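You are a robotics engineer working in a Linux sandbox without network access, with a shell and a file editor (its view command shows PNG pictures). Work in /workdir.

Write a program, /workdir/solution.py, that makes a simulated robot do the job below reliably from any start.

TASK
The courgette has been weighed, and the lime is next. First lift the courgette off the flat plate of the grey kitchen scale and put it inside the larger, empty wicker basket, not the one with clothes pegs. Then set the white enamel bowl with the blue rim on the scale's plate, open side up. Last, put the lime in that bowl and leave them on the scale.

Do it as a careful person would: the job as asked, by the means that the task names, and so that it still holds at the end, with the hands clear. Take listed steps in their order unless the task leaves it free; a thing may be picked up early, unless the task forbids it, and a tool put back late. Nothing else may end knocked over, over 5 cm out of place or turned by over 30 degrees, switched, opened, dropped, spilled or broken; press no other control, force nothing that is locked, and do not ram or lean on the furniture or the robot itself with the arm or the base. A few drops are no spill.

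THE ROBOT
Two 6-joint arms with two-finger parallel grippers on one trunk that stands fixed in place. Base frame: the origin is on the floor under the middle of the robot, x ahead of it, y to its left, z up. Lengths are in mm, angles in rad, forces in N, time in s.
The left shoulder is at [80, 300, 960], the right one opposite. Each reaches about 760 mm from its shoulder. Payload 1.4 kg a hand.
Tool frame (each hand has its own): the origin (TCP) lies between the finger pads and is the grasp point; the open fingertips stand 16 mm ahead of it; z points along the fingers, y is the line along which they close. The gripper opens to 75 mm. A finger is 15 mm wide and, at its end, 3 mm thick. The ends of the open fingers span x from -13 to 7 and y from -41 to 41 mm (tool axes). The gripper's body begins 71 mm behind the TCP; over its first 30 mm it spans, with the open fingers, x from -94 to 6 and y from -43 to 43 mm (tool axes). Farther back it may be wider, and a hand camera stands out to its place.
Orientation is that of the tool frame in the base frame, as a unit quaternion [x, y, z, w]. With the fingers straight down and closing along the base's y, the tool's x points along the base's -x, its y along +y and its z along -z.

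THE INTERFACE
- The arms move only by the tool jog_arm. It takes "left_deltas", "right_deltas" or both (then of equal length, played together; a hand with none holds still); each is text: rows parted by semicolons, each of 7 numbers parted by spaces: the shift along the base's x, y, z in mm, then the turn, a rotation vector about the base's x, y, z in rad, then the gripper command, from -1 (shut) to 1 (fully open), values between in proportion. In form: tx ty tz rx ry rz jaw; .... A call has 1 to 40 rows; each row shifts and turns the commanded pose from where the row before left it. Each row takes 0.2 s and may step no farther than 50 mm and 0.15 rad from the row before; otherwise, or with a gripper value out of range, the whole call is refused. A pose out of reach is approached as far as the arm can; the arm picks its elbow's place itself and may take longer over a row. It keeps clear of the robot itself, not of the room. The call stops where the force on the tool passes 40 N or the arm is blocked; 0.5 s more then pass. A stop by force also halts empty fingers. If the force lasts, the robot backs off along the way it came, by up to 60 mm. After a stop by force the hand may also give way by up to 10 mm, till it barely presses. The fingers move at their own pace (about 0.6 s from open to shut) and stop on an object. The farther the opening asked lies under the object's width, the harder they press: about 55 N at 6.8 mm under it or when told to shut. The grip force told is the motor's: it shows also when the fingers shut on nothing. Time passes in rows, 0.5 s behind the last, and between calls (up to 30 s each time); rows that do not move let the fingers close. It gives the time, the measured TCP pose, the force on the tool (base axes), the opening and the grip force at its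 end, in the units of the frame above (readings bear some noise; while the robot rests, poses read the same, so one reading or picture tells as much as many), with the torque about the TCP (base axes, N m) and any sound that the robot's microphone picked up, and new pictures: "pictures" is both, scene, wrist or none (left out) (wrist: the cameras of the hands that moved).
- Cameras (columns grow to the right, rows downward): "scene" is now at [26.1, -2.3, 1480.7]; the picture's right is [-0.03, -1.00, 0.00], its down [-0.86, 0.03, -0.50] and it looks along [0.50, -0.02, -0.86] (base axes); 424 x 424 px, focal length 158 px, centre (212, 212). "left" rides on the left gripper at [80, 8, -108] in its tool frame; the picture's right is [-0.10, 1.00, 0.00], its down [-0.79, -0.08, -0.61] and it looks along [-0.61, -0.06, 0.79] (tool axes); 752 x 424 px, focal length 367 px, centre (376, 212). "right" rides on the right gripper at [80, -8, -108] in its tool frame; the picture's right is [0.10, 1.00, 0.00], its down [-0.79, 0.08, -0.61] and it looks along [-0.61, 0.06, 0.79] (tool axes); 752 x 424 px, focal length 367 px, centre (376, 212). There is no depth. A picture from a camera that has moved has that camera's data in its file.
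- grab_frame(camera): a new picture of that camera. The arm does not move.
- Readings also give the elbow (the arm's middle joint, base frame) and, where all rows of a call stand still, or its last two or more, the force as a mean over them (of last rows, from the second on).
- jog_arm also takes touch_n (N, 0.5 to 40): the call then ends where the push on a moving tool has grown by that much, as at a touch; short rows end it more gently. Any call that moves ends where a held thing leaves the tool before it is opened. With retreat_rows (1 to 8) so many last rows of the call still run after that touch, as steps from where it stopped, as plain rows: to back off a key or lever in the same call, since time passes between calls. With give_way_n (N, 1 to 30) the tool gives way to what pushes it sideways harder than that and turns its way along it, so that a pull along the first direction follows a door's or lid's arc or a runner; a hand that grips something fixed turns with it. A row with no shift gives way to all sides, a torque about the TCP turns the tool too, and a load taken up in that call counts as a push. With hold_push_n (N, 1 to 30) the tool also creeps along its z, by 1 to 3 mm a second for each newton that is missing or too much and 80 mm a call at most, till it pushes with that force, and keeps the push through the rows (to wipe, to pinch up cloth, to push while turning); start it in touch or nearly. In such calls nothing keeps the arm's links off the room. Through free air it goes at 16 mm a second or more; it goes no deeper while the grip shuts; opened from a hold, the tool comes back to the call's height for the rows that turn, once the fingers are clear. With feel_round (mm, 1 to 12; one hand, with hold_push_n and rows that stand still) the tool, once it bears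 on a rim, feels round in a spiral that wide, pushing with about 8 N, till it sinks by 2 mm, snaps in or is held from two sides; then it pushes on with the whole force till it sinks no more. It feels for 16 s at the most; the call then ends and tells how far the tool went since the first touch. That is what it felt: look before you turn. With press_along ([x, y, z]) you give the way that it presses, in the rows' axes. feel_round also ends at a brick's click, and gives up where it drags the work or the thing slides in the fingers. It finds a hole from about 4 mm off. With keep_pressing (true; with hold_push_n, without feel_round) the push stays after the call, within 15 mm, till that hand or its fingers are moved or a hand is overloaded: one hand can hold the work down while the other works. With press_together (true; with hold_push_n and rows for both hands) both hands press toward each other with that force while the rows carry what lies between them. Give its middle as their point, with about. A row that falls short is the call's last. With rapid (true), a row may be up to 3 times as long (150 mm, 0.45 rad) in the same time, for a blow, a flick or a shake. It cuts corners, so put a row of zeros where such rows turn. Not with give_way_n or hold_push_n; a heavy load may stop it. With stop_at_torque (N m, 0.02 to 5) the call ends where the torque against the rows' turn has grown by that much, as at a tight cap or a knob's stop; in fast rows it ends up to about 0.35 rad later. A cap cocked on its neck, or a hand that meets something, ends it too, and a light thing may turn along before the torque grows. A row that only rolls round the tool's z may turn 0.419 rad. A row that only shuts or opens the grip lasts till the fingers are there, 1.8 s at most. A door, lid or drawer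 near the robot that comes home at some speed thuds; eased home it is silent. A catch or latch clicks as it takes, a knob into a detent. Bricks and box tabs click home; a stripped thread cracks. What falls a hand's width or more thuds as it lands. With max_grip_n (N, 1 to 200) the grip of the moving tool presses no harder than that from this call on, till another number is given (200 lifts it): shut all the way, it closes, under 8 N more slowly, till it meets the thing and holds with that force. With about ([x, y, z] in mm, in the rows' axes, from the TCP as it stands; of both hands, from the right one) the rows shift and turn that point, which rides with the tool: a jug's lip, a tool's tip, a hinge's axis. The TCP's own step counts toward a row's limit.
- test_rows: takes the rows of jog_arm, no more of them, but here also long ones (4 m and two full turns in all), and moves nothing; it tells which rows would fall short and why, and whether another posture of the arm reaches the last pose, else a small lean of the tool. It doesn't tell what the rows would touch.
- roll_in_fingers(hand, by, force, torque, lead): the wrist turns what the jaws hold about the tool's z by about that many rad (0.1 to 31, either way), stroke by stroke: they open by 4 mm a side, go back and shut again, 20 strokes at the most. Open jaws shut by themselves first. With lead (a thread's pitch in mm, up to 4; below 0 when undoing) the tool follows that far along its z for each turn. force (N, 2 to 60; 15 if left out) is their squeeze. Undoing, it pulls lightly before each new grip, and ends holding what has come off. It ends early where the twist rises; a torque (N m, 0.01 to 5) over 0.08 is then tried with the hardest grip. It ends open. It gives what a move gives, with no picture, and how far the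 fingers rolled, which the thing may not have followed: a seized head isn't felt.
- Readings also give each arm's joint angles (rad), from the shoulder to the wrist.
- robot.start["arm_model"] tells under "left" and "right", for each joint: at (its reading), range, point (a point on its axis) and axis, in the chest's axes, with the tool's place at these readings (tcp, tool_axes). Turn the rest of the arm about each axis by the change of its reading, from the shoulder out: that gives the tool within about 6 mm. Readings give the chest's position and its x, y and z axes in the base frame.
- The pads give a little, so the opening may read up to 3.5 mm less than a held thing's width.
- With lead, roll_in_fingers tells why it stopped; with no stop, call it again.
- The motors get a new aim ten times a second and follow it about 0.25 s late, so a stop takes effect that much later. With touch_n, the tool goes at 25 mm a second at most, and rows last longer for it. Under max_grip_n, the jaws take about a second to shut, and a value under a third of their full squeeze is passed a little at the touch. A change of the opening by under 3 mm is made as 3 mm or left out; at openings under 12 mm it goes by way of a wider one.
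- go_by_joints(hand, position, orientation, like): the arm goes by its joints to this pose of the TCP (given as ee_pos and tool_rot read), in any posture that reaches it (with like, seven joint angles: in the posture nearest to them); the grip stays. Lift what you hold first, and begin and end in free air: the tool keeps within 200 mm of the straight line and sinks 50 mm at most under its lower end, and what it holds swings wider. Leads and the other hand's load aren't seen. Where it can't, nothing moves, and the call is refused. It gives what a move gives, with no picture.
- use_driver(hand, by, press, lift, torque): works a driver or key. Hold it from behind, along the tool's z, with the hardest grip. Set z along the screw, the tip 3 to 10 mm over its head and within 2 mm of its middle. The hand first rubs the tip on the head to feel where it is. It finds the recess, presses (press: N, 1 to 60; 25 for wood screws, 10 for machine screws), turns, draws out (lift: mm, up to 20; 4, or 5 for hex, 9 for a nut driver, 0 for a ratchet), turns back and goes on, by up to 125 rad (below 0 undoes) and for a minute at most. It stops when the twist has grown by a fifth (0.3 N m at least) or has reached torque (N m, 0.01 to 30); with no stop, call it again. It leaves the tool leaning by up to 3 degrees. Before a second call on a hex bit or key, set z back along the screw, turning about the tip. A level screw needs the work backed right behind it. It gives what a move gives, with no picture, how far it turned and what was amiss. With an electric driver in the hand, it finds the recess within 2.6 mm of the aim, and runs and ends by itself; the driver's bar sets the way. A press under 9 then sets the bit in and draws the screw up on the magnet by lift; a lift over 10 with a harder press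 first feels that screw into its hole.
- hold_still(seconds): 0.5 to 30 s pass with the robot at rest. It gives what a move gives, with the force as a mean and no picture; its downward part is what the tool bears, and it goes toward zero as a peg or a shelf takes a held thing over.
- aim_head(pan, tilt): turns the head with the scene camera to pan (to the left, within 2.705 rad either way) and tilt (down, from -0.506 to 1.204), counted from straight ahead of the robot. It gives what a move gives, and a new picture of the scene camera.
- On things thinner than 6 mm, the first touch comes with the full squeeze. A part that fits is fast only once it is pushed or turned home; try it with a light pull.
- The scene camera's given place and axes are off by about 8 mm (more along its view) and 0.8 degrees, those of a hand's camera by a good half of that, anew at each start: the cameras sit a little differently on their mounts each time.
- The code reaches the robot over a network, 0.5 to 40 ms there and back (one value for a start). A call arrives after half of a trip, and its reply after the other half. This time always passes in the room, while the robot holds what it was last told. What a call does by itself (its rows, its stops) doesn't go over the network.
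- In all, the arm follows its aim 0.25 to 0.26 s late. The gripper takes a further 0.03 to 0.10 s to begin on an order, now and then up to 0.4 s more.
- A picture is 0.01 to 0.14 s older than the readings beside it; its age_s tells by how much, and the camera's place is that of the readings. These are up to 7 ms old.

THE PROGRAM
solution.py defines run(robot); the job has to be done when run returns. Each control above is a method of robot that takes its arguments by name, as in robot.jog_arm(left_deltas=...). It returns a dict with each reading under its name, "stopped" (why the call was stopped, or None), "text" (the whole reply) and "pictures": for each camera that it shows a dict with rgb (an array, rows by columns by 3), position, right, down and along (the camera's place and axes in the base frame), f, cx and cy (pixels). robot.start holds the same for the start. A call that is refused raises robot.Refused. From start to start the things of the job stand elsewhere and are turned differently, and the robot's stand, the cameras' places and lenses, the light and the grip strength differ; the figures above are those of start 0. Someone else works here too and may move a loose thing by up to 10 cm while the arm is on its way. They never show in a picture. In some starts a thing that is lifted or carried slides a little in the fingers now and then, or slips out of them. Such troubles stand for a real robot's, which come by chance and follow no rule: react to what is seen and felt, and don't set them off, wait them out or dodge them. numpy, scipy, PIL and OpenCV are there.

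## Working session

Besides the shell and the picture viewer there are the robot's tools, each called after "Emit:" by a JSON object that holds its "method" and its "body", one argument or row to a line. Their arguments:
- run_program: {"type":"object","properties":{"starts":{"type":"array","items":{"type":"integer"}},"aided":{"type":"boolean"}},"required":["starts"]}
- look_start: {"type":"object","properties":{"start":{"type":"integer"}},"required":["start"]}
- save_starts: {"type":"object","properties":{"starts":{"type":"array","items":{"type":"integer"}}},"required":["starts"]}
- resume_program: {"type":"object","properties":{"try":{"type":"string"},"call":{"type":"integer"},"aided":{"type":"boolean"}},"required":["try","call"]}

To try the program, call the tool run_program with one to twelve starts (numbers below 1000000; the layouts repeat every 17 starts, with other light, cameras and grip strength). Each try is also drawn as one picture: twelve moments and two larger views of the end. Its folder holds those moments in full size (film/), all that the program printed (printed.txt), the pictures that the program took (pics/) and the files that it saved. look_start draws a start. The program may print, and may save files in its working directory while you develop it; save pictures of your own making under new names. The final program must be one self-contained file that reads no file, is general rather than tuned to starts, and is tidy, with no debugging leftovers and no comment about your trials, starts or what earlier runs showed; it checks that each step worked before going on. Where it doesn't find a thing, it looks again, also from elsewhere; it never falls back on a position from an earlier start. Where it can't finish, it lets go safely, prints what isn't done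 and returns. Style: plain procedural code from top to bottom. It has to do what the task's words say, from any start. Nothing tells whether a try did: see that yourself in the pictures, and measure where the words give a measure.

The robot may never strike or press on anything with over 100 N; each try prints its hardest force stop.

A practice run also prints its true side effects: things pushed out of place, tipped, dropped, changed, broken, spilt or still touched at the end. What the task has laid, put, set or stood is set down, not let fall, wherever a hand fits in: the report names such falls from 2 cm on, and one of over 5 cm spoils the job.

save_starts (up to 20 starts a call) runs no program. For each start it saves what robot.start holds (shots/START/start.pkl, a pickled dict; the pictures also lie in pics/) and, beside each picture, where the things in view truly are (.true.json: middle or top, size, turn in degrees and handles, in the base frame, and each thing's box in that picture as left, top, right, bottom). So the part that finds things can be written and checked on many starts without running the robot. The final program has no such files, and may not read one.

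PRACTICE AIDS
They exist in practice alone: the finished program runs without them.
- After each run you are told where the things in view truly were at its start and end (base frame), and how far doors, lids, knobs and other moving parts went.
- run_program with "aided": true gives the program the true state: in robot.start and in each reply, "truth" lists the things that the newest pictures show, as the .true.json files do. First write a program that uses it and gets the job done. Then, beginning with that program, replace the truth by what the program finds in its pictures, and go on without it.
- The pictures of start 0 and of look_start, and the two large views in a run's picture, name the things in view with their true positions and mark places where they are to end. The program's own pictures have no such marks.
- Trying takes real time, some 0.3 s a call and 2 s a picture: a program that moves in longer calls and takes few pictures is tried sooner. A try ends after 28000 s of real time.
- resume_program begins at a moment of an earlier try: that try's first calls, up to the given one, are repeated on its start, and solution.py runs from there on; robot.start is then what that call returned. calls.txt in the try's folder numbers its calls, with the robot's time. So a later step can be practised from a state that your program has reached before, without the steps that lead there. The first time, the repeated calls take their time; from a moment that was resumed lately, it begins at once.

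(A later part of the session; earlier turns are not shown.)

```bash
cd /workdir; ls; cut -c1-170 runs/034_start6009/log.txt | sed -n 1,60p
```

```text
base.py
cam.pkl
data.py
dev.sh
e1.py
ed.py
feas.py
feat.py
final.sh
kin.py
lib.py
mont.py
moved.py
ov.py
pics
plan_test.py
reach.py
rect.py
runs
s.sh
shots
show.py
solution.py
src
src_old
src_v2
src_v3
src_v4
src_v5
src_v6
src_v7
src_v8
src_v9
start0
summ.py
t_arm.py
t_arm2.py
t_bas.py
t_bas2.py
t_bas3.py
t_cal.py
t_cg.py
t_dip.py
t_disp.py
t_far.py
t_fs.py
t_g2.py
t_g3.py
t_grip.py
t_hg.py
t_hg2.py
t_hov.py
t_lean.py
t_len.py
t_low.py
t_moves.py
t_nb.py
t_nb2.py
t_one.py
t_relay.py
t_replay.py
t_scene.py
t_scene0.py
t_scene1.py
t_slips.py
t_swivel.py
t_wrist.py
tab.py
  1.8 l clear_view<run 6 [278 299 1001] lag [-1 1 -4] op 75.0 0  
  2.9 l clear_view<run 3 [264 298 1054] lag [2 0 1] op 75.0 0  
  5.8 l travel<park 12 [152 622 1090] lag [2 -3 1] op 75.0 0  
  8.3 r clear_view<run 6 [261 -368 1002] lag [0 0 -4] op 75.0 0  
  9.5 r clear_view<run 3 [246 -363 1048] lag [1 -1 -3] op 75.0 0  
 12.4 r travel<park 12 [149 -621 1087] lag [-1 4 -2] op 75.0 0  
    any head bo[448 145 1005] y20 t30 agr 0.47 mer 0.21
SURVEY ba[526 -276 965] bo[501 460 960] sc[544 75 934] co[551 79 966] li[505 244 948]
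    true 
=== move courgette
  plan left courgette inf
  plan right courgette 21.3 [549 82 969] tilt 46 lean -24 slant  40
  CHOSE 21.3 right 
 28.4 r travel<go_over 25 [466 -308 1120] lag [-1 -1 -1] op 75.0 0  
    near head ba[535 -282 955] y17 t0 agr 0.64 mer 0.60
    near hand ba[511 -303 948] y18 t4 agr 0.54 mer 0.53
    near hand sc[529 73 938] y1 t2 agr 0.30 mer 0.27
    hand True bias [5 -2 -10 -30 2 -12] ba[531 -292 965] bo[499 450 960] sc[545 66 934] co[552 69 966] li[505 235 948]
  plan right courgette 19.9 [551 72 969] tilt 46 lean -24 slant  40
 34.2 r travel<line_up 10 [520 18 1063] lag [0 -4 0] op 75.0 0  
    near head ba[531 -292 965] y17 t0 agr 0.00 mer 0.00
 36.7 r travel<line_up 4 [524 23 1030] lag [-1 -2 8] op 75.0 0  
    near head ba[549 -277 973] y17 t0 agr 0.22 mer 0.17
    near head co[555 66 966] y-90 t0 agr 0.36 mer 0.35
    near hand co[561 81 972] y-89 t1 agr 0.59 mer 0.52
    near hand sc[550 75 935] y1 t1 agr 0.37 mer 0.31
    hand True bias [5 1 -6 -34 1 -19] ba[536 -291 965] bo[507 458 960] sc[551 71 934] co[561 75 967] li[511 241 948]
  follow [560 77 970] tilt 50 lean -24 slant  45
 41.3 r slide<line_up 6 [546 45 990] lag [-2 -5 2] op 75.0 0  
 42.3 r settle<line_up 2 [549 49 994] lag [0 -3 -1] op 75.0 0  
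    near head ba[557 -272 976] y16 t0 agr 0.27 mer 0.19
    near head co[561 71 965] y-91 t0 agr 0.33 mer 0.33
    near hand co[563 88 964] y-88 t2 agr 0.38 mer 0.18
    hand False bias [5 1 -6 -34 1 -19] ba[536 -291 965] bo[507 458 960] sc[551 71 934] co[561 75 967] li[511 241 948]
 51.2 r travel<park 28 [151 -629 1088] lag [1 -4 -1] op 75.0 0  
SURVEY ba[526 -277 965] bo[501 460 960] sc[543 75 934] co[551 79 966] li[505 244 948]
    true 
=== move courgette
  plan left courgette inf
  plan right courgette 21.4 [549 82 969] tilt 46 lean -24 slant  40
  CHOSE 21.4 right 
 63.9 r travel<go_over 24 [466 -308 1122] lag [-1 -1 1] op 75.0 0  
    near head ba[535 -281 955] y17 t0 agr 0.64 mer 0.60
    near hand ba[510 -303 948] y18 t4 agr 0.51 mer 0.50
    near hand sc[529 74 938] y1 t2 agr 0.36 mer 0.32
    hand True bias [5 -2 -10 -31 3 -12] ba[532 -292 965] bo[501 451 960] sc[545 67 934] co[553 70 966] li[506 236 948]
  plan right courgette 20.2 [552 73 969] tilt 46 lean -24 slant  40
 69.7 r travel<line_up 10 [521 19 1067] lag [0 -3 4] op 75.0 0  
    near head ba[532 -292 965] y17 t0 agr 0.00 mer 0.00
 72.2 r travel<line_up 4 [528 25 1029] lag [1 -1 7] op 75.0 0  
    near head ba[549 -276 973] y17 t0 agr 0.23 mer 0.17
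    near head co[556 66 965] y-90 t0 agr 0.35 mer 0.35
    near hand co[562 80 972] y-89 t1 agr 0.58 mer 0.51
    near hand sc[550 74 935] y1 t1 agr 0.39 mer 0.34
    hand True bias [6 1 -6 -35 0 -19] ba[536 -291 965] bo[508 458 960] sc[551 70 934] co[561 74 967] li[512 241 948]
  follow [560 77 969] tilt 50 lean -24 slant  45
 77.1 r slide<line_up 6 [544 46 991] lag [-2 -2 2] op 75.0 0  
 78.1 r settle<line_up 2 [550 49 996] lag [0 -1 2] op 75.0 0  
    near head ba[557 -273 975] y16 t0 agr 0.27 mer 0.19
    near head co[561 71 965] y-91 t0 agr 0.33 mer 0.33
```

```bash
cd /workdir; wc -l src/*.py; cat src/a_head.py; cat src/f_look.py
```

```text
   99 src/a_head.py
  199 src/b_geom.py
  202 src/c_see.py
  166 src/d_plan.py
   74 src/dev_log.py
  170 src/e_move.py
  256 src/f_look.py
  242 src/g_task.py
 1408 total
"""Courgette from the scale into the big basket, bowl onto the scale, lime into the bowl.

The head camera finds the things by fitting their outlines, and checks each step before the next
one begins. From the hands' pictures the program learns how far the joints and the head camera
are off, and so corrects its aim.

Lengths are in mm. A pose is a pair (position, rotation matrix) in the base frame; most
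geometry functions also take whole arrays of poses, so that many candidates are judged at once.
`things` maps names to poses, and `arm` is a dict with the state of one arm (see new_arm).
"""
import cv2
import numpy as np
from numpy.lib.stride_tricks import sliding_window_view
from scipy.linalg import block_diag
from scipy.ndimage import maximum_filter1d
from scipy.spatial.transform import Rotation

X, Y, Z = np.eye(3)
ORIGIN = np.zeros(3), np.eye(3)
RANDOM = np.random.default_rng(0)
rad = np.radians

# The job: what goes where, in this order.
GOAL = {"courgette": "basket", "bowl": "scale", "lime": "bowl"}
TRIES = 7
HAND_OVER_COST = 35.0

# The room and the things. A thing's origin is its middle and its x axis its length.
WORKTOP = 925.0
WORK_AREA = np.array([600.0, 0.0]), 240, 660            # middle, half depth, half width
HALF_HEIGHT = {"scale": 9.0, "basket": 40.0, "bowl": 35.5, "lime": 23.0, "courgette": 23.0}
FLOOR = {"scale": 18.0, "basket": 6.0, "bowl": 5.0}     # height of what it carries, over its foot
PLATE = np.array([18.0, 0.0, 9.0])                      # middle of the plate, from the scale's
TALLEST = 2 * max(HALF_HEIGHT.values())
BOWL_RIM, BOWL_FOOT, BOWL_LEAN = 81.0, 57.0, rad(20)

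# Their looks: round things as (x, radius) of balls in a row, the others as level edges
# (half length, half width, corner radius, z).
BODY = {"lime": [(-9, 20.5), (0, 24.0), (9, 20.5)],
        "courgette": [(-83, 20.0), *[(x, 20.8 - 0.02 * x) for x in range(-70, 71, 14)], (82, 15.0), (95, 9.0)]}
TOP_EDGE = {"scale": (111, 86, 15, 9), "basket": (118, 89, 35, 41), "bowl": (85, 85, 85, 35)}
FOOT_EDGE = {"basket": (100, 70, 30, -38), "bowl": (62, 62, 62, -32)}
BLUE_LINE = (82, 82, 82, 33)
COLOUR = {"basket": "wicker", "bowl": "light", "scale": "light", "courgette": "green", "lime": "green"}
YAWS = {"basket": rad(np.arange(0, 180, 10)), "scale": rad(np.arange(-30, 31, 10)), "bowl": [0.0],
        "courgette": rad(np.arange(0, 360, 10)), "lime": rad([0, 60, 120])}
LEANS = Rotation.from_euler("yz", [(tilt, way) for tilt in (20, 30, 40) for way in range(0, 360, 24)], True)
LEAST_MERIT = {"basket": 0.45, "bowl": 0.5, "scale": 0.35, "courgette": 0.33, "lime": 0.35}

# Looking.
HEAD_VIEWS = [(0.0, 0.75), (0.55, 0.65), (-0.55, 0.65)]
LOOK_FAR, LOOK_NEAR = 75.0, 42.0                        # how far short of a grasp the hand looks
OVERLOOK = np.array([-40.0, 0.0, 165.0])                # where the hand sees a whole thing best
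SPOKES = np.array([v / np.linalg.norm(v) for v in np.mgrid[-1:2, -1:2, -1:2].reshape(3, -1).T if v.any()])

# Learning. Each slot of the belief has six unknowns: an arm's joint errors, or else a shift along
# x, y, z and a turn about them. A doubt is the covariance of six such numbers.
SLOT = {name: slice(6 * i, 6 * i + 6) for i, name in enumerate(["head", "left", "right", *COLOUR])}
MOUNT_DOUBT = np.diag([4.5, 4.5, 7, 0.008, 0.008, 0.008]) ** 2
JOINT_DOUBT = np.diag(rad([1, 1.1, 1.5, 2, 1.7, 1.7])) ** 2
SEARCH_DOUBT = np.diag([12, 12, 10, 0.003, 0.003, 0.3]) ** 2
LOST_DOUBT = np.diag([25, 25, 12, 0.12, 0.12, 0.25]) ** 2
HELD_DOUBT = np.diag([3, 3, 3, 0.04, 0.04, 0.04]) ** 2
HEAD_NOISE = {"basket": [3, 3, 1, 0.01, 0.01, 0.025], "bowl": [6, 4, 1, 0.01, 0.01, 0.01],
              "scale": [2.5, 2.5, 1, 0.005, 0.005, 0.015], "courgette": [4, 4, 2, 0.01, 0.01, 0.05],
              "lime": [3, 3, 2, 0.01, 0.01, 0.4]}
HAND_NOISE = {"basket": [3, 3, 3, 0.015, 0.015, 0.015], "bowl": [2.5, 2.5, 2.5, 0.015, 0.015, 0.015],
              "scale": [2.5, 2.5, 2.5, 0.008, 0.008, 0.008], "courgette": [10, 2, 2, 0.1, 0.04, 0.03],
              "lime": [2, 2, 2, 0.1, 0.1, 0.1]}

# The arms: joints are swing, shoulder, elbow, wrist pitch, wrist yaw and roll.
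SIDE = {"left": 1, "right": -1}
UPPER_ARM, FOREARM, WRIST, ELBOW_CRANK = 264.0, 252.2, 74.0, 0.2402
TOOL = np.array([44.0, 0.0, 166.2])
FINGERS_DOWN = np.diag([-1.0, 1.0, -1.0])
JOINT_LOW = np.array([-2.5, -1.5, ELBOW_CRANK + 0.25, -1.52, -1.52, -2.04])
JOINT_HIGH = np.array([2.5, 2.0, 3.0, 1.52, 1.52, 2.04])
RAISE = np.array([0.0, -1.0, 0.0, 0.0, 0.0, 0.0])       # the shoulder alone lifts the hand
PARKED = np.array([1.3, -0.2, 1.7, 0.9, 0.0, 0.0])      # swung aside, out of the head's view
HEADROOM = 24.0                                         # room kept to everything while travelling
HANG = 65.0                                             # how far the courgette's end sinks if it swivels

# The hand as balls in the tool frame: (x, z, radius) for a finger, (x, y, z, radius) for the rest.
FINGER = [(4, 14.5, 1.5), (-5, 14.5, 1.5), (4, 0, 3), (-13, 0, 3), (3, -15, 4), (-28, -15, 4),
          (1, -30, 6), (-24, -30, 6), (-48, -30, 6), (-1, -45, 8), (-40, -45, 8), (-72, -45, 8),
          (-3, -58, 10), (-45, -58, 10), (-90, -58, 10)]
PALM = [(x, y, -80, 12) for x in (-6, -44, -84) for y in (-32, 0, 32)]
MOTOR = [(-44, 0, z, 31) for z in (-110, -140, -170)]
CAMERA = [(84, 0, -113, 21)] + [(x, 0, -114, 8) for x in (58, 42, 26, 10)]
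TIPS = 8                                                # so many balls come first as the fingertips
LENS = np.array([80.0, 0.0, -108.0])

# Gripping.
WIDEST = 75.0
OPENING = {"courgette": 75.0, "bowl": 55.0, "lime": 75.0}
RELEASE = {"courgette": 62.0, "bowl": 30.0, "lime": 68.0}
GRIP_FORCE = {"courgette": 22.0, "bowl": 35.0, "lime": 18.0}
HELD_WIDTH = {"courgette": (28.0, 54.0), "bowl": (0.8, 16.0), "lime": (34.0, 64.0)}



# ---------------------------------------------------------------- learning from pictures

def new_belief():
    """The errors of the head camera's mount and of the joints, and the doubt about all unknowns."""
    doubt = block_diag(MOUNT_DOUBT, JOINT_DOUBT, JOINT_DOUBT, *[LOST_DOUBT] * len(COLOUR))
    return {"head": np.zeros(6), "left": np.zeros(6), "right": np.zeros(6), "doubt": doubt}


def renew_doubt(belief, name, own, by_head=0.0):
    """Forget what was learnt of a thing: it now has its own doubt, and moves so with the head's errors."""
    carry = np.eye(len(belief["doubt"]))
    carry[SLOT[name]] = 0
    carry[SLOT[name], SLOT["head"]][:3] = by_head
    belief["doubt"] = carry @ belief["doubt"] @ carry.T
    belief["doubt"][SLOT[name], SLOT[name]] += own


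def at_rest(view, name, pose, things):
    """A fitted pose, moved along the line of sight to the nearest place where it can rest, and laid as it would."""
    ray, rises = pose[0] - view["camera"][0], np.arange(-60, 61)
    places = pose[0] + np.outer(rises, ray / ray[2])
    R = pose[1] if leans(name, {name: pose}) else turn(Z, heading(pose[1]))
    poses = rested(name, (places, np.tile(R, (len(rises), 1, 1))), things)
    return subset(poses, np.argmin(abs(poses[0][:, 2] - places[:, 2]) + abs(rises) / 2))


def note(belief, view, name, fit, things):
    """Enter a thing that has been found anew."""
    things[name] = at_rest(view, name, fit["pose"], things)
    if view["near"]:
        renew_doubt(belief, name, LOST_DOUBT / 4)
        return
    eye, axes = view["camera"]
    ray = things[name][0] - eye
    moves = np.c_[axes, np.cross(axes.T, ray).T]
    own = np.diag(HEAD_NOISE[name]) ** 2 + HELD_DOUBT * leans(name, things)
    renew_doubt(belief, name, own, moves - np.outer(ray / ray[2], moves[2]))


def outlook(arm, name, things):
    """How each unknown would shift and turn a thing in the hand's picture, and the doubt this leaves."""
    (middle, axes), tool = things[name], tool_pose(arm)
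    moves = 1e4 * step_between(tool, tool_at(arm, joints_now(arm) + 1e-4 * np.eye(6)))
    moves[:, :3] += np.cross(moves[:, 3:], middle - tool[0])
    slopes = np.zeros((6, len(arm["belief"]["doubt"])))
    slopes[:, SLOT[name]], slopes[:, SLOT[arm["hand"]]] = np.eye(6), -moves.T
    noise = block_diag(axes, axes) * HAND_NOISE[name]
    return slopes, slopes @ arm["belief"]["doubt"] @ slopes.T + noise @ noise.T


def learn(arm, name, things, fit):
    """Share out what a fit in the hand's picture shows over all unknowns: a Kalman filter's step."""
    belief, firmness = arm["belief"], fit["firmness"]
    slopes, doubt = outlook(arm, name, things)
    surprise = step_between(things[name], fit["pose"])
    if surprise @ np.linalg.solve(np.eye(6) + firmness @ doubt, firmness @ surprise) > 25:
        # No error of the robot explains this, so the thing does not lie as it was thought to.
        renew_doubt(belief, name, LOST_DOUBT)
        slopes, doubt = outlook(arm, name, things)
    gain = belief["doubt"] @ slopes.T @ np.linalg.inv(np.eye(6) + firmness @ doubt)
    step = gain @ (firmness @ surprise + fit["pull"])
    belief["doubt"] -= gain @ firmness @ slopes @ belief["doubt"]
    belief["doubt"][SLOT[arm["hand"]], SLOT[arm["hand"]]] += 0.02 * JOINT_DOUBT
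    for part in ("head", *SIDE):
        belief[part] = belief[part] + step[SLOT[part]]
    for other in things:
        things[other] = nudged(things[other], step[SLOT[other]])


# ---------------------------------------------------------------- looking

def hide_hand(view, arm, margin):
    """Hide the fingers and the gripper's body."""
    pose, balls, count = tool_pose(arm), hand_balls(opening_now(arm)), 2 * len(FINGER)
    for group in (balls[0:count:2], balls[1:count:2], balls[count:-len(CAMERA)]):
        view = hide(view, pose, group, margin)
    return view


def head_view(arm, pan_tilt=HEAD_VIEWS[0]):
    """A picture from the head, with this arm hidden."""
    view = view_of(arm["robot"].aim_head(pan=pan_tilt[0], tilt=pan_tilt[1])["pictures"]["scene"], False)
    view["camera"] = compose(view["camera"], nudged(ORIGIN, arm["belief"]["head"]))
    joints = np.vstack([arm_points(arm, joints_now(arm)), placed(tool_pose(arm), np.array(MOTOR)[-1:, :3])])
    links = np.c_[joints, [60, 60, 45, 40, 35]]
    for i in range(len(links) - 1):
        view = hide(view, ORIGIN, links[i:i + 2], 5)
    view = hide(view, tool_pose(arm), np.array(CAMERA, float), 10)
    return hide_hand(view, arm, 10)


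def hand_view(arm):
    """A picture from the hand, with its fingers hidden."""
    view = view_of(arm["robot"].grab_frame(camera=arm["hand"])["pictures"][arm["hand"]], True)
    view["mount"] = compose(inverse(tool_at(arm, joints_read(arm))), view["camera"])
    view["camera"] = compose(tool_pose(arm), view["mount"])
    return hide_hand(view, arm, 3)


def resting(arm, things):
    return without(things, arm["held"][0]) if arm["held"] else things


def find_missing(belief, view, things, known):
    """Add the things that are not found yet and that this view shows."""
    missing, to_beat = without(COLOUR, *things), {}
    for name in missing:
        area = (known[name][0], 135, 135) if name in without(known, *GOAL) else WORK_AREA
        fit, least = find_in(view, name, things, area), LEAST_MERIT[name]
        if name == "courgette" and fit["merit"] < least and "basket" in things:
            # In the basket, half of it is behind the wall.
            fit, least = find_in(view, name, things, (things["basket"][0], 30, 30)), 0.08
        if fit["merit"] > least:
            note(belief, view, name, fit, things)
        to_beat[name] = max(fit["merit"], least)
    if "bowl" in without(missing, *known) and "lime" in known | things:
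        # If it has slipped from the hand, it may lean on the lime.
        fit = find_in(view, "bowl", things, ((known | things)["lime"][0], 90, 90), leaning=True)
        if fit["merit"] > to_beat["bowl"] + 0.1:
            note(belief, view, "bowl", fit, things)
    # These are found more exactly now that it is known what stands on what.
    for name in ("scale", "bowl", "lime"):
        if name in missing and name in things:
            note(belief, view, name, find_in(view, name, things, (things[name][0], 30, 30)), things)


def go_over(arm, point, things):
    """Take the empty hand to where its camera looks steeply down on a point. Gives whether it is there."""
    R, _ = pointing_at(arm, point, np.arange(-110, 111, 20))
    pose, cost, _ = reachable(arm, (point - R @ OVERLOOK, R), 40 * (R @ unit(OVERLOOK - LENS))[:, 2])
    cost = cost + shortfall(gaps(pose, hand_balls(WIDEST), {}).min(-1), 110, 130)
    return (np.isfinite(cost).any()
            and travel(arm, joints_for(arm, subset(pose, cost.argmin()))[0], things) is not None)


def look_into_basket(arms, things):
    """Find the courgette from above, where the basket's wall neither hides it nor misleads."""
    basket = things["basket"][0]
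    middle = basket if "courgette" not in things else (basket + things["courgette"][0]) / 2
    arm = min(arms, key=lambda arm: lever_of(arm, middle))
    if go_over(arm, middle, things):
        check_from_hand(arm, "basket", things)
        view = hand_view(arm)
        fit = find_in(view, "courgette", things, (middle, 120, 120))
        if convincing(fit, 0.25):
            note(arm["belief"], view, "courgette", fit, things)
    park(arm, things)


def survey(arms, known):
    """Find all things with the head; for any that is missing, turn it, then look with the hands."""
    things, belief = {}, arms[0]["belief"]
    for pan_tilt in HEAD_VIEWS:
        if len(things) < len(COLOUR):
            find_missing(belief, head_view(arms[0], pan_tilt), things, known)
    if "basket" in things:
        if is_done("courgette", known, False):
            things["courgette"] = compose(things["basket"], compose(inverse(known["basket"]), known["courgette"]))
        elif "courgette" not in things or lies_over(things["courgette"][0], "basket", things["basket"], 90):
            look_into_basket(arms, things)
    for arm in arms:
        if len(things) < len(COLOUR):
            for y in (500, 300, 100):
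                point = np.array([WORK_AREA[0][0], y * SIDE[arm["hand"]], WORKTOP])
                if len(things) < len(COLOUR) and go_over(arm, point, known | things):
                    find_missing(belief, hand_view(arm), things, known)
            park(arm, known | things)
    return things


def check_from_head(arm, name, things):
    """What the head camera says of a thing: "there", "moved" (its pose is then renewed) or None."""
    view, others, before = check_load(arm, head_view(arm)), resting(arm, things), things[name]
    fit = find_near(hide_others(view, name, others), name, before, SEARCH_DOUBT)
    elsewhere = find_in(view, name, others, (before[0], 135, 135))
    # Where the old place is only hidden, and not seen to be empty, it takes a far better fit elsewhere.
    if elsewhere["merit"] > fit["merit"] + (0.15 if fit["disagrees"] > 0.08 else 0.4):
        fit = elsewhere
    if not convincing(fit, 0.25):
        return None
    if min(np.linalg.norm(p - before[0]) for p, _ in (fit["pose"], at_rest(view, name, fit["pose"], others))) < 18:
        return "there"
    note(arm["belief"], view, name, fit, things)
    return "moved"


def is_gone(arm, name, things):
    """Whether the head camera shows the place of a thing to be empty, as far as the arm leaves it in view."""
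    fit = find_near(head_view(arm), name, things[name], SEARCH_DOUBT)
    return fit["disagrees"] > max(0.2, 1.4 * fit["agrees"])


def check_from_hand(arm, name, things):
    """Whether the hand's camera shows a thing. If so, it is learnt from, and then the scale as well."""
    if name == "bowl":
        too_low = things[name][0][2] + HALF_HEIGHT[name] + 40 - placed(tool_pose(arm), LENS[None])[0, 2]
        if too_low > 5:
            lift(arm, min(too_low, 40) + 12)
    view = check_load(arm, hand_view(arm))
    seen = sight(arm, view, name, things)
    if seen and name != "scale":
        sight(arm, view, "scale", things)
    return seen


def sight(arm, view, name, things):
    """Whether a hand's view shows a thing about where it is expected; if so, learn from it."""
    view = hide_others(view, name, resting(arm, things)) | {"camera": compose(tool_pose(arm), view["mount"])}
    fit = find_near(view, name, things[name], 2 * outlook(arm, name, things)[1])
    seen = convincing(fit, 0.3 if name in GOAL else 0.17) or fit["agrees"] > 0.45
    if seen:
        learn(arm, name, things, fit)
    return seen


def check_load(arm, view):
    """Look how a held thing sits in the hand now, and give the view with that thing hidden."""
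    if not arm["held"]:
        return view
    name = arm["held"][0]
    if name == "courgette":
        check_swivel(arm, view)
    elif view["near"]:
        check_grip(arm, view)
    return hide(view, compose(tool_pose(arm), arm["held"][1]), thing_balls(name), 6 if view["near"] else 12)


def check_grip(arm, view):
    """Renew the pose of the held bowl or lime: it may have slid down or tipped between the pads."""
    name, in_hand = arm["held"]
    tool = tool_pose(arm)
    before, hinge = compose(tool, in_hand), tool[1][:, 1]
    play = np.array([[*np.cross(hinge, before[0] - tool[0]), *hinge], [*Z, 0, 0, 0]]) * [[0.25], [10]]
    firm, loose = [find_near(view, name, before, doubt) for doubt in (HELD_DOUBT, 3 * HELD_DOUBT + play.T @ play)]
    fit = loose if loose["merit"] > max(firm["merit"] + 0.06, 0.38) else firm
    if fit["agrees"] > 0.15 and fit["merit"] > 0.1:
        arm["held"] = name, compose(inverse(tool), fit["pose"])


def check_swivel(arm, view):
    """Renew the pose of the held courgette if a swivelled or slid one covers far more of the green."""
    name, (middle, axes) = arm["held"]
    tool = tool_pose(arm)
    if end_on(view, compose(tool, (middle, axes))) > 0.95:
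        return
    swivel, slid = combinations(rad(np.arange(-80, 81, 10)), np.arange(-75, 76, 15))
    in_hand = compose((0 * Z, turn(Y, swivel)), (middle + np.outer(slid, axes[:, 0]), axes))
    pixel_area = (np.linalg.norm(tool[0] - view["camera"][0]) / view["f"])**2
    worth = pixel_area * np.where(view["hidden"], view["green"], 1.5 * view["green"] - 0.5)
    green = np.array([worth[covered_by(view, name, pose)].sum() for pose in zip(*compose(tool, in_hand))])
    green *= 1 - 0.1 * abs(swivel) - 0.0015 * abs(slid)
    unmoved = len(green) // 2
    if green.max() > max(1000, green[unmoved] / 0.6):
        arm["held"] = name, subset(in_hand, green.argmax())
```

```bash
cd /workdir; cat src/g_task.py; cat show.py; cat src/dev_log.py
```

```text
# ---------------------------------------------------------------- picking and placing

def line_up(arm, name, things, grasp, wary):
    """Come up to a thing in stages, looking at each. Gives the corrected grasp, or None.

    If wary, the hand first stops high up, and goes on only while the basket stays in its place.
    """
    arm["opening"], distance = OPENING[name], LOOK_FAR
    if wary:
        over = travel(arm, joints_for(arm, backed_off(grasp, distance))[0], things, stay_over=True)
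        if over is None or is_gone(arm, "basket", things):
            return None
    for _ in range(7):
        stand = backed_off(grasp, distance)
        if distance == LOOK_FAR:
            if travel(arm, joints_for(arm, stand)[0], things) is None:
                return None
        else:
            if not slide(arm, stand):
                return None
            settle(arm, joints_for(arm, stand)[0], [3, 3, 5])
        if wary and is_gone(arm, "basket", things):
            return None
        before, planned = things[name], as_read(arm, grasp)
        verdict = check_from_head(arm, name, things)
        # The hand may see a leaning bowl only edge-on; then the head's word has to do.
        seen = check_from_hand(arm, name, things) or (verdict == "there" and leans(name, things))
        grasp = follow(arm, name, grasp, before, things) if seen or verdict == "moved" else None
        if grasp is None:
            return None
        change = np.linalg.norm(as_read(arm, grasp)[0] - planned[0])
        if not seen or change > 40 or angle_between(as_read(arm, grasp)[1], planned[1]) > rad(17):
            if distance == LOOK_NEAR:
                slide(arm, backed_off(tool_pose(arm), LOOK_FAR - LOOK_NEAR))
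            distance = LOOK_FAR
        elif distance == LOOK_NEAR and change < 14:
            return grasp
        else:
            distance = LOOK_NEAR
    return None


def between_pads(name, in_hand):
    """The pose of a thing in the tool frame once the pads have pushed it to their middle and squared it."""
    middle, axes = in_hand
    if name == "bowl":
        wall = axes @ (np.cos(BOWL_LEAN) * unit(inverse(in_hand)[0] * [1, 1, 0]) - np.sin(BOWL_LEAN) * Z)
        return compose((0 * Z, turn(X, -np.arctan(wall[2] / wall[1]))), in_hand)
    if name == "courgette":
        axes = nudged(in_hand, np.r_[0, 0, 0, np.cross(axes[:, 0], unit(axes[:, 0] * [1, 0, 1]))])[1]
    return middle * [1, 0, 1], axes


def pick(arm, name, things, grasp):
    """Grip a thing that the hand is lined up with, and lift it. Gives whether it is held."""
    stand = backed_off(grasp, LOOK_NEAR)
    if np.linalg.norm(np.cross(tool_pose(arm)[0] - stand[0], grasp[1][:, 2])) > 7:
        slide(arm, stand)
    slide(arm, backed_off(grasp, -2), 10)
    short = (grasp[0] - tool_pose(arm)[0]) @ grasp[1][:, 2]
    if 3 < short < 18:
        deeper = joints_for(arm, backed_off(grasp, -min(short, 7)))[0] - joints_for(arm, grasp)[0]
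        jog(arm, [aim_of(arm) + deeper], 8)
    if short < 18:
        set_fingers(arm, 0, max_grip_n=GRIP_FORCE[name])
    if holds(arm, name):
        arm["held"] = name, between_pads(name, compose(inverse(tool_pose(arm)), things[name]))
        lift(arm, 42 - min(sag(arm), 0), 9)
    if holds(arm, name):
        check_load(arm, hand_view(arm))
        return True
    let_go(arm, name)
    return False


def let_go(arm, name):
    """Take the push off the hand, open it and draw it out along the fingers."""
    if sag(arm) < -8:
        lift(arm, -5 - sag(arm))
    set_fingers(arm, min(max(RELEASE[name], opening_now(arm) + 16), WIDEST))
    arm["held"] = None
    p, R = backed_off(tool_pose(arm), 25)
    slide(arm, (p + 12 * Z, R))


def lower(arm, name, target, others):
    """Lower the held thing until it bears on something. Gives how far above the target that is."""
    depths = np.arange(0, 26, 2.0)
    lowered = tool_at(arm, joints_for(arm, target)[0] - np.outer(depths / lever_of(arm, target[0]), RAISE))
    free = np.cumprod(gaps(lowered, hand_balls(opening_now(arm))[TIPS:], others).min(-1) > 4)
    deepest = max(depths[free > 0], default=0)
    # The first way down turns the joints' friction round; from then on the sag tells of a touch.
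    top = tool_pose(arm)[0][2]
    lift(arm, -max(top - target[0][2] - 35, 18), 12)
    if top - tool_pose(arm)[0][2] < 3:
        lift(arm, -8, 7)
    free_sag = sag(arm)
    for _ in range(16):
        height = tool_pose(arm)[0][2] - target[0][2]
        if not holds(arm, name) or height < 2 - deepest or free_sag - sag(arm) > (11 if height < 10 else 20):
            break
        lift(arm, -min(max(height - 4, 7), height + deepest), 7)
    return tool_pose(arm)[0][2] - target[0][2]


def hover(arm, name, things, inertia, spot):
    """Carry the held thing to just over where it is to go. Gives the tool pose for setting it down."""
    target = best_place(arm, name, arm["held"][1], without(things, name), tool_pose(arm)[1], inertia, spot)[1]
    over = None if target is None else travel(arm, joints_for(arm, target)[0], things, stay_over=True)
    if over is None or not holds(arm, name):
        return None
    settle(arm, over, [4, 4, 20])
    return target if holds(arm, name) else None


def put(arm, name, things, spot=None):
    """Set the held thing down at its goal, or at a spot. Gives whether it has."""
    goal, refusals = GOAL[name], 0
    for _ in range(5):
        if not holds(arm, name):
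            return False
        target = hover(arm, name, things, 3, spot)
        if target is not None and spot is None:
            seen = check_from_head(arm, goal, things)
            if goal in GOAL and not is_done(goal, things, True):
                return False
            if seen == "moved":
                continue
            if not (check_from_hand(arm, goal, things) or seen):
                # The arm may be in the way: look again from where the thing was taken up.
                if hover(arm, name, things, 3, things[name]) is None or not check_from_head(arm, goal, things):
                    return False
                continue
            target = hover(arm, name, things, 40, spot)
        if target is None:
            continue
        height = lower(arm, name, target, without(things, name))
        if holds(arm, name) and height < 20 + 10 * refusals:
            things[name] = compose(tool_pose(arm), arm["held"][1])
            let_go(arm, name)
            return True
        refusals += 1
        lift(arm, 50)
    return False


def give_up(arm, name, things):
    """Put a thing that is still held back where it came from, or else down where the hand is."""
    if holds(arm, name) and not put(arm, name, things, things[name]) and holds(arm, name):
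        p, R = tool_pose(arm)
        above = compose((p, R), arm["held"][1])[0][2] - HALF_HEIGHT[name] - WORKTOP
        lower(arm, name, (p - above * Z, R), {})
    if arm["held"]:
        let_go(arm, name)


def free_spots(arms, name, things):
    """A few poses on bare worktop beside the scale, as near to both arms as may be."""
    x, y, yaw = combinations([-50, -10], np.arange(-260, 261, 20), rad([-40, 0, 40]) if name == "courgette" else 0)
    spots = rested(name, (things["scale"][0] + np.c_[x, y, 0 * x], turn(Z, yaw)), {})
    view = head_view(arms[0])
    clutter = np.array([view["light"][covered_by(view, name, spot, 10)].std() for spot in zip(*spots)])
    room = gaps(spots, thing_balls(name), without(things, name), 0).min(-1)
    cost = np.max([lever_of(arm, spots[0]) for arm in arms], 0) + 100 * clutter + shortfall(room, 25, 60)
    return [subset(spots, i) for i in np.argsort(cost)[:4] if np.isfinite(cost[i])]


def choose_arm(arms, name, things):
    """The best way to move a thing on: (cost, arm, spot).

    The spot is None if the arm goes all the way; else it sets the thing down there for the other arm.
    """
    ways = [(best_plan(arm, name, things)[0], arm, None) for arm in arms]
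    if min(way[0] for way in ways) > HAND_OVER_COST and "scale" in things:
        for spot in free_spots(arms, name, things):
            for first, second in (arms, arms[::-1]):
                cost = HAND_OVER_COST + best_plan(second, name, things | {name: spot})[0]
                if np.isfinite(cost):
                    ways.append((cost + best_plan(first, name, things, spot)[0], first, spot))
    return min(ways, key=lambda way: way[0])


def move_thing(arms, name, things, wary):
    """One try at taking a thing to its goal, or on its way. Afterwards it has to be found anew."""
    cost, arm, spot = choose_arm(arms, name, things)
    if cost == np.inf:
        return
    goal = GOAL[name]
    if spot is None and go_over(arm, things[goal][0], things):
        check_from_head(arm, goal, things)
        check_from_hand(arm, goal, things)
    grasp = best_plan(arm, name, things, spot)[1]
    if grasp is not None:
        grasp = line_up(arm, name, things, grasp, wary)
    held = grasp is not None and pick(arm, name, things, grasp)
    if held:
        # A bowl that has slid down to its rim in the fingers is not carried off.
        loose = name == "bowl" and inverse(arm["held"][1])[0][2] > HALF_HEIGHT[name] - 11
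        if loose or not put(arm, name, things, spot):
            give_up(arm, name, things)
    park(arm, things)
    del things[name]
    if not held:
        # What was learnt may be wrong, and is not to spoil the next try as well.
        arm["belief"].update(new_belief())


def is_done(name, things, lenient):
    """Whether a thing is at its goal. Unless lenient, the courgette must lie flat and the bowl stand mid-plate."""
    if name not in things or GOAL[name] not in things or leans(GOAL[name], things):
        return False
    middle, goal = things[name][0], things[GOAL[name]]
    if name == "bowl":
        return np.linalg.norm((middle - placed(goal, PLATE[None])[0])[:2]) < (42 if lenient else 32)
    if name == "courgette" and middle[2] > goal[0][2] + 10 and not lenient:
        return False
    return bool(lies_over(middle, GOAL[name], goal))


def run(robot):
    belief = new_belief()
    arms = [new_arm(robot, hand, belief) for hand in SIDE]
    for arm in arms:
        clear_view(arm)
    things, tries, let_be = {}, dict.fromkeys(GOAL, 0), set()
    while True:
        things = survey(arms, things)
        to_do = [name for name in GOAL if not is_done(name, things, name in let_be)]
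        if not to_do or tries[to_do[0]] == TRIES:
            break
        name = to_do[0]
        tries[name] += 1
        if name in things and GOAL[name] in things:
            # At the courgette, the wrist passes low beside the basket.
            move_thing(arms, name, things, wary=name == "courgette" and tries[name] < 3)
        # What is nearly right is put right, but not again and again, nor once a later step has begun.
        let_be |= {each for each in GOAL if tries[each] >= 3 or each not in to_do}
    for name, goal in GOAL.items():
        if not is_done(name, things, name == "bowl"):
            print(f"Not done: the {name} is not {'on' if name == 'bowl' else 'in'} the {goal}.")
from lib import *
def draw(e,k=1.0):
    near=e['kind']=='close'; v=view_of(e['pic'],near)
    im=e['pic']['rgb'][...,::-1].copy(); o=(0,0)
    h=np.unpackbits(e['fits'][-1]['hidden'])[:im.shape[0]*im.shape[1]].reshape(im.shape[:2]).astype(np.uint8) if e['fits'] else np.zeros(im.shape[:2],np.uint8)
    if not near: o=(40,130); im=im[130:330,40:394]; h=h[130:330,40:394]; k=2.12*k
    im=cv2.resize(im,None,fx=k,fy=k,interpolation=cv2.INTER_CUBIC); h=cv2.resize(h,im.shape[1::-1],interpolation=cv2.INTER_NEAREST)
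    cv2.drawContours(im,cv2.findContours(h,cv2.RETR_LIST,cv2.CHAIN_APPROX_NONE)[0],-1,(255,120,0),1)
    t=''
    for f in e['fits']:
        v['camera']=f['camera']
        if f['who']=='check_grip': dots(im,v,f['name'],f['args'][0],(0,255,255),k,o,1.5)
        dots(im,v,f['name'],f['fit']['pose'],(0,0,255) if f['who']!='check_grip' else (255,0,255),k,o,2 if near else 1)
        t+=' %s %.2f'%(f['name'][:2],f['fit']['merit'])
    return label(im,e['id']+t)
if __name__=='__main__':
    ims=[]
    if sys.argv[1]=='grip':
        for e in load(sys.argv[3]):
            if any(f['who']=='check_grip' and f['name']==sys.argv[2] for f in e['fits']): ims.append(draw(e,.56))
        sheet(ims[:12],3)
    else:
        for a in sys.argv[1:]:
            r,s,i=a.replace('s','.').split('.'); ims.append(draw(load(f'runs/{r}_start{s}/log.pkl')[int(i)],0.85))
        sheet(ims,2)


# ---------------------------------------------------------------- DEV
import copy, pickle, traceback, sys
np.set_printoptions(precision=0,suppress=True,linewidth=170)
NAMES={'courgette':'courgette','mending basket':'basket','enamel bowl':'bowl','lime':'lime','kitchen scale':'scale'}
LOG=[]; TXT=[]; TRUE={}; CUR={'name':None,'pic':None}
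def say(*a): TXT.append(' '.join(str(x) for x in a))
def note_truth(r):
    for x in r.get('truth',[]):
        if x['name'] in NAMES: TRUE[NAMES[x['name']]]=x
def iv(v): return '['+' '.join('%d'%round(x) for x in v)+']'
def tstr(*ns): return ' '.join('%s%s y%d t%d'%(n[:2],iv(TRUE[n]['centre']),TRUE[n]['yaw'],TRUE[n]['tilt']) for n in ns if n in TRUE)
def err(n,p): return n[:2]+(iv(p[0]-TRUE[n]['centre']) if n in TRUE else iv(p[0]))
def wrap(fn,pre=None,post=None):
    f=globals()[fn]
    def g(*a,**k):
        if pre: pre(*a,**k)
        r=f(*a,**k)
        if post: post(r,*a,**k)
        return r
    globals()[fn]=g
def callers(k=2):
    f=sys._getframe(2); n=[]
    while f and len(n)<k:
        if f.f_code.co_name not in('g','jog','send_rows','<lambda>'): n.append(f.f_code.co_name)
        f=f.f_back
    return '<'.join(n)
def _sent(ok,arm,deltas,**k):
    r=arm['reading']; note_truth(r); p,R=tool_pose(arm); h=arm['hand']
    say('%5.1f'%r['time'],h[0],callers(),len(deltas),iv(p),'lag',iv(p-tool_at(arm,aim_of(arm))[0]),'op',r[h+'_opening'],'%.0f'%r[h+'_gripper_force'],tstr(CUR['name']),'' if ok else 'STOP '+str(r['stopped'])[:70])
wrap('send_rows',post=_sent)
def _mv(arms,name,things,**k): CUR['name']=name; say('=== move',name)
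wrap('move_thing',pre=_mv)
wrap('survey',post=lambda r,*a:(say('SURVEY',*[err(n,r[n]) for n in r]),say('    true',tstr(*TRUE))))
def desc(R): return 'tilt %2.0f lean %3.0f slant %3.0f'%(np.degrees(np.arccos(-R[2,2])),np.degrees(np.arcsin(R[2,1])),np.degrees(np.arctan2(-R[2,0],-R[2,2])))
wrap('best_plan',post=lambda r,arm,name,*a:say('  plan',arm['hand'],name,'%.1f'%r[0],*((iv(r[1][0]),desc(r[1][1])) if r[1] else ())))
wrap('choose_arm',post=lambda r,*a:say('  CHOSE %.1f'%r[0],r[1]['hand'],'RELAY '+iv(r[2][0]) if r[2] else ''))
wrap('follow',post=lambda r,*a:say('  follow',*((iv(r[0]),desc(r[1])) if r else (None,))))
wrap('lower',pre=lambda arm,name,t,*a:say('  lower to',iv(t[0]),desc(t[1]),'thing at',iv(compose(t,arm['held'][1])[0]),'held err',err(name,compose(tool_pose(arm),arm['held'][1]))),post=lambda r,arm,name,*a:say('  lowered %.0f'%r,'held err',err(name,compose(tool_pose(arm),arm['held'][1])),tstr(name,GOAL[name])))
def _fit(kind):
    def post(r,view,name,*a,**k):
        who=callers(1)
        if who!='check_grip' and (kind!='any' or (who=='find_missing' and r['merit']<LEAST_MERIT[name]+.1)): say('   ',kind,'hand' if view['near'] else 'head',err(name,r['pose']),'y%.0f t%.0f agr %.2f mer %.2f'%(np.degrees(heading(r['pose'][1])),np.degrees(np.arccos(min(1,r['pose'][1][2,2]))),r['agrees'],r['merit']))
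        CUR['fit']=r
        LOG[-1]['fits'].append(dict(kind=kind,who=who,name=name,fit=r,hidden=np.packbits(view['hidden']),camera=view['camera'],args=copy.deepcopy(a)))
    return post
wrap('find_near',post=_fit('near')); wrap('find_in',post=_fit('any'))
wrap('check_from_head',post=lambda r,arm,name,things:r=='there' or say('    head says',r,err(name,things[name])))
wrap('is_gone',post=lambda r,*a:r and say('    GONE'))
wrap('check_from_hand',post=lambda r,arm,name,things:say('    hand',r,'bias',iv(10*np.degrees(bias(arm))),*[err(n,things[n]) for n in resting(arm,things)]))
wrap('renew_doubt',pre=lambda b,name,*a:callers(1)=='learn' and say('    SURPRISE',name))
def _grip0(arm,view): CUR['held']=arm['held'][1]
def _grip(r,arm,view):
    n,h=arm['held']; p=compose(tool_pose(arm),h)
    say('    grip',err(n,p),'y%.0f'%np.degrees(heading(p[1])),'t%.0f dip%.0f'%(np.degrees(np.arccos(min(1,p[1][2,2]))),np.degrees(np.arcsin(p[1][2,0]))),'in hand',iv(h[0]),'was',iv(CUR['held'][0]),'turned %.0f'%np.degrees(angle_between(h[1],CUR['held'][1])),'mer',*['%.2f'%f['fit']['merit'] for f in LOG[-1]['fits']],tstr(n))
wrap('check_grip',pre=_grip0,post=_grip); wrap('check_swivel',pre=_grip0,post=_grip); wrap('look_into_basket',post=lambda r,arms,t:say('    LOOKED',err('courgette',t['courgette']) if 'courgette' in t else None,'agr %.2f mer %.2f'%(CUR['fit']['agrees'],CUR['fit']['merit']),tstr('courgette')))
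def _view(r,arm,*a):
    LOG.append(dict(kind='close' if r['near'] else 'head',who=callers(1),pic=CUR['pic'],true=dict(TRUE),fits=[],arm=copy.deepcopy({k:v for k,v in arm.items() if k not in('robot','reading')}),reading={k:v for k,v in arm['reading'].items() if k not in('pictures','text','truth')}))
wrap('view_of',pre=lambda pic,*a:CUR.update(pic=pic)); wrap('head_view',post=_view); wrap('hand_view',post=_view)
class Spy:
    def __init__(s,r): s.r=r
    def __getattr__(s,n):
        f=getattr(s.r,n)
        if n not in('aim_head','grab_frame'): return f
        def g(**k):
            r=f(**k); note_truth(r); return r
        return g
_run=run
def run(robot):
    note_truth(robot.start)
    try: _run(Spy(robot))
    except Exception: say(traceback.format_exc()); print('CRASH',traceback.format_exc()[-400:])
    open('log.txt','w').write('\n'.join(TXT)+'\n'); pickle.dump(LOG,open('log.pkl','wb'))
```

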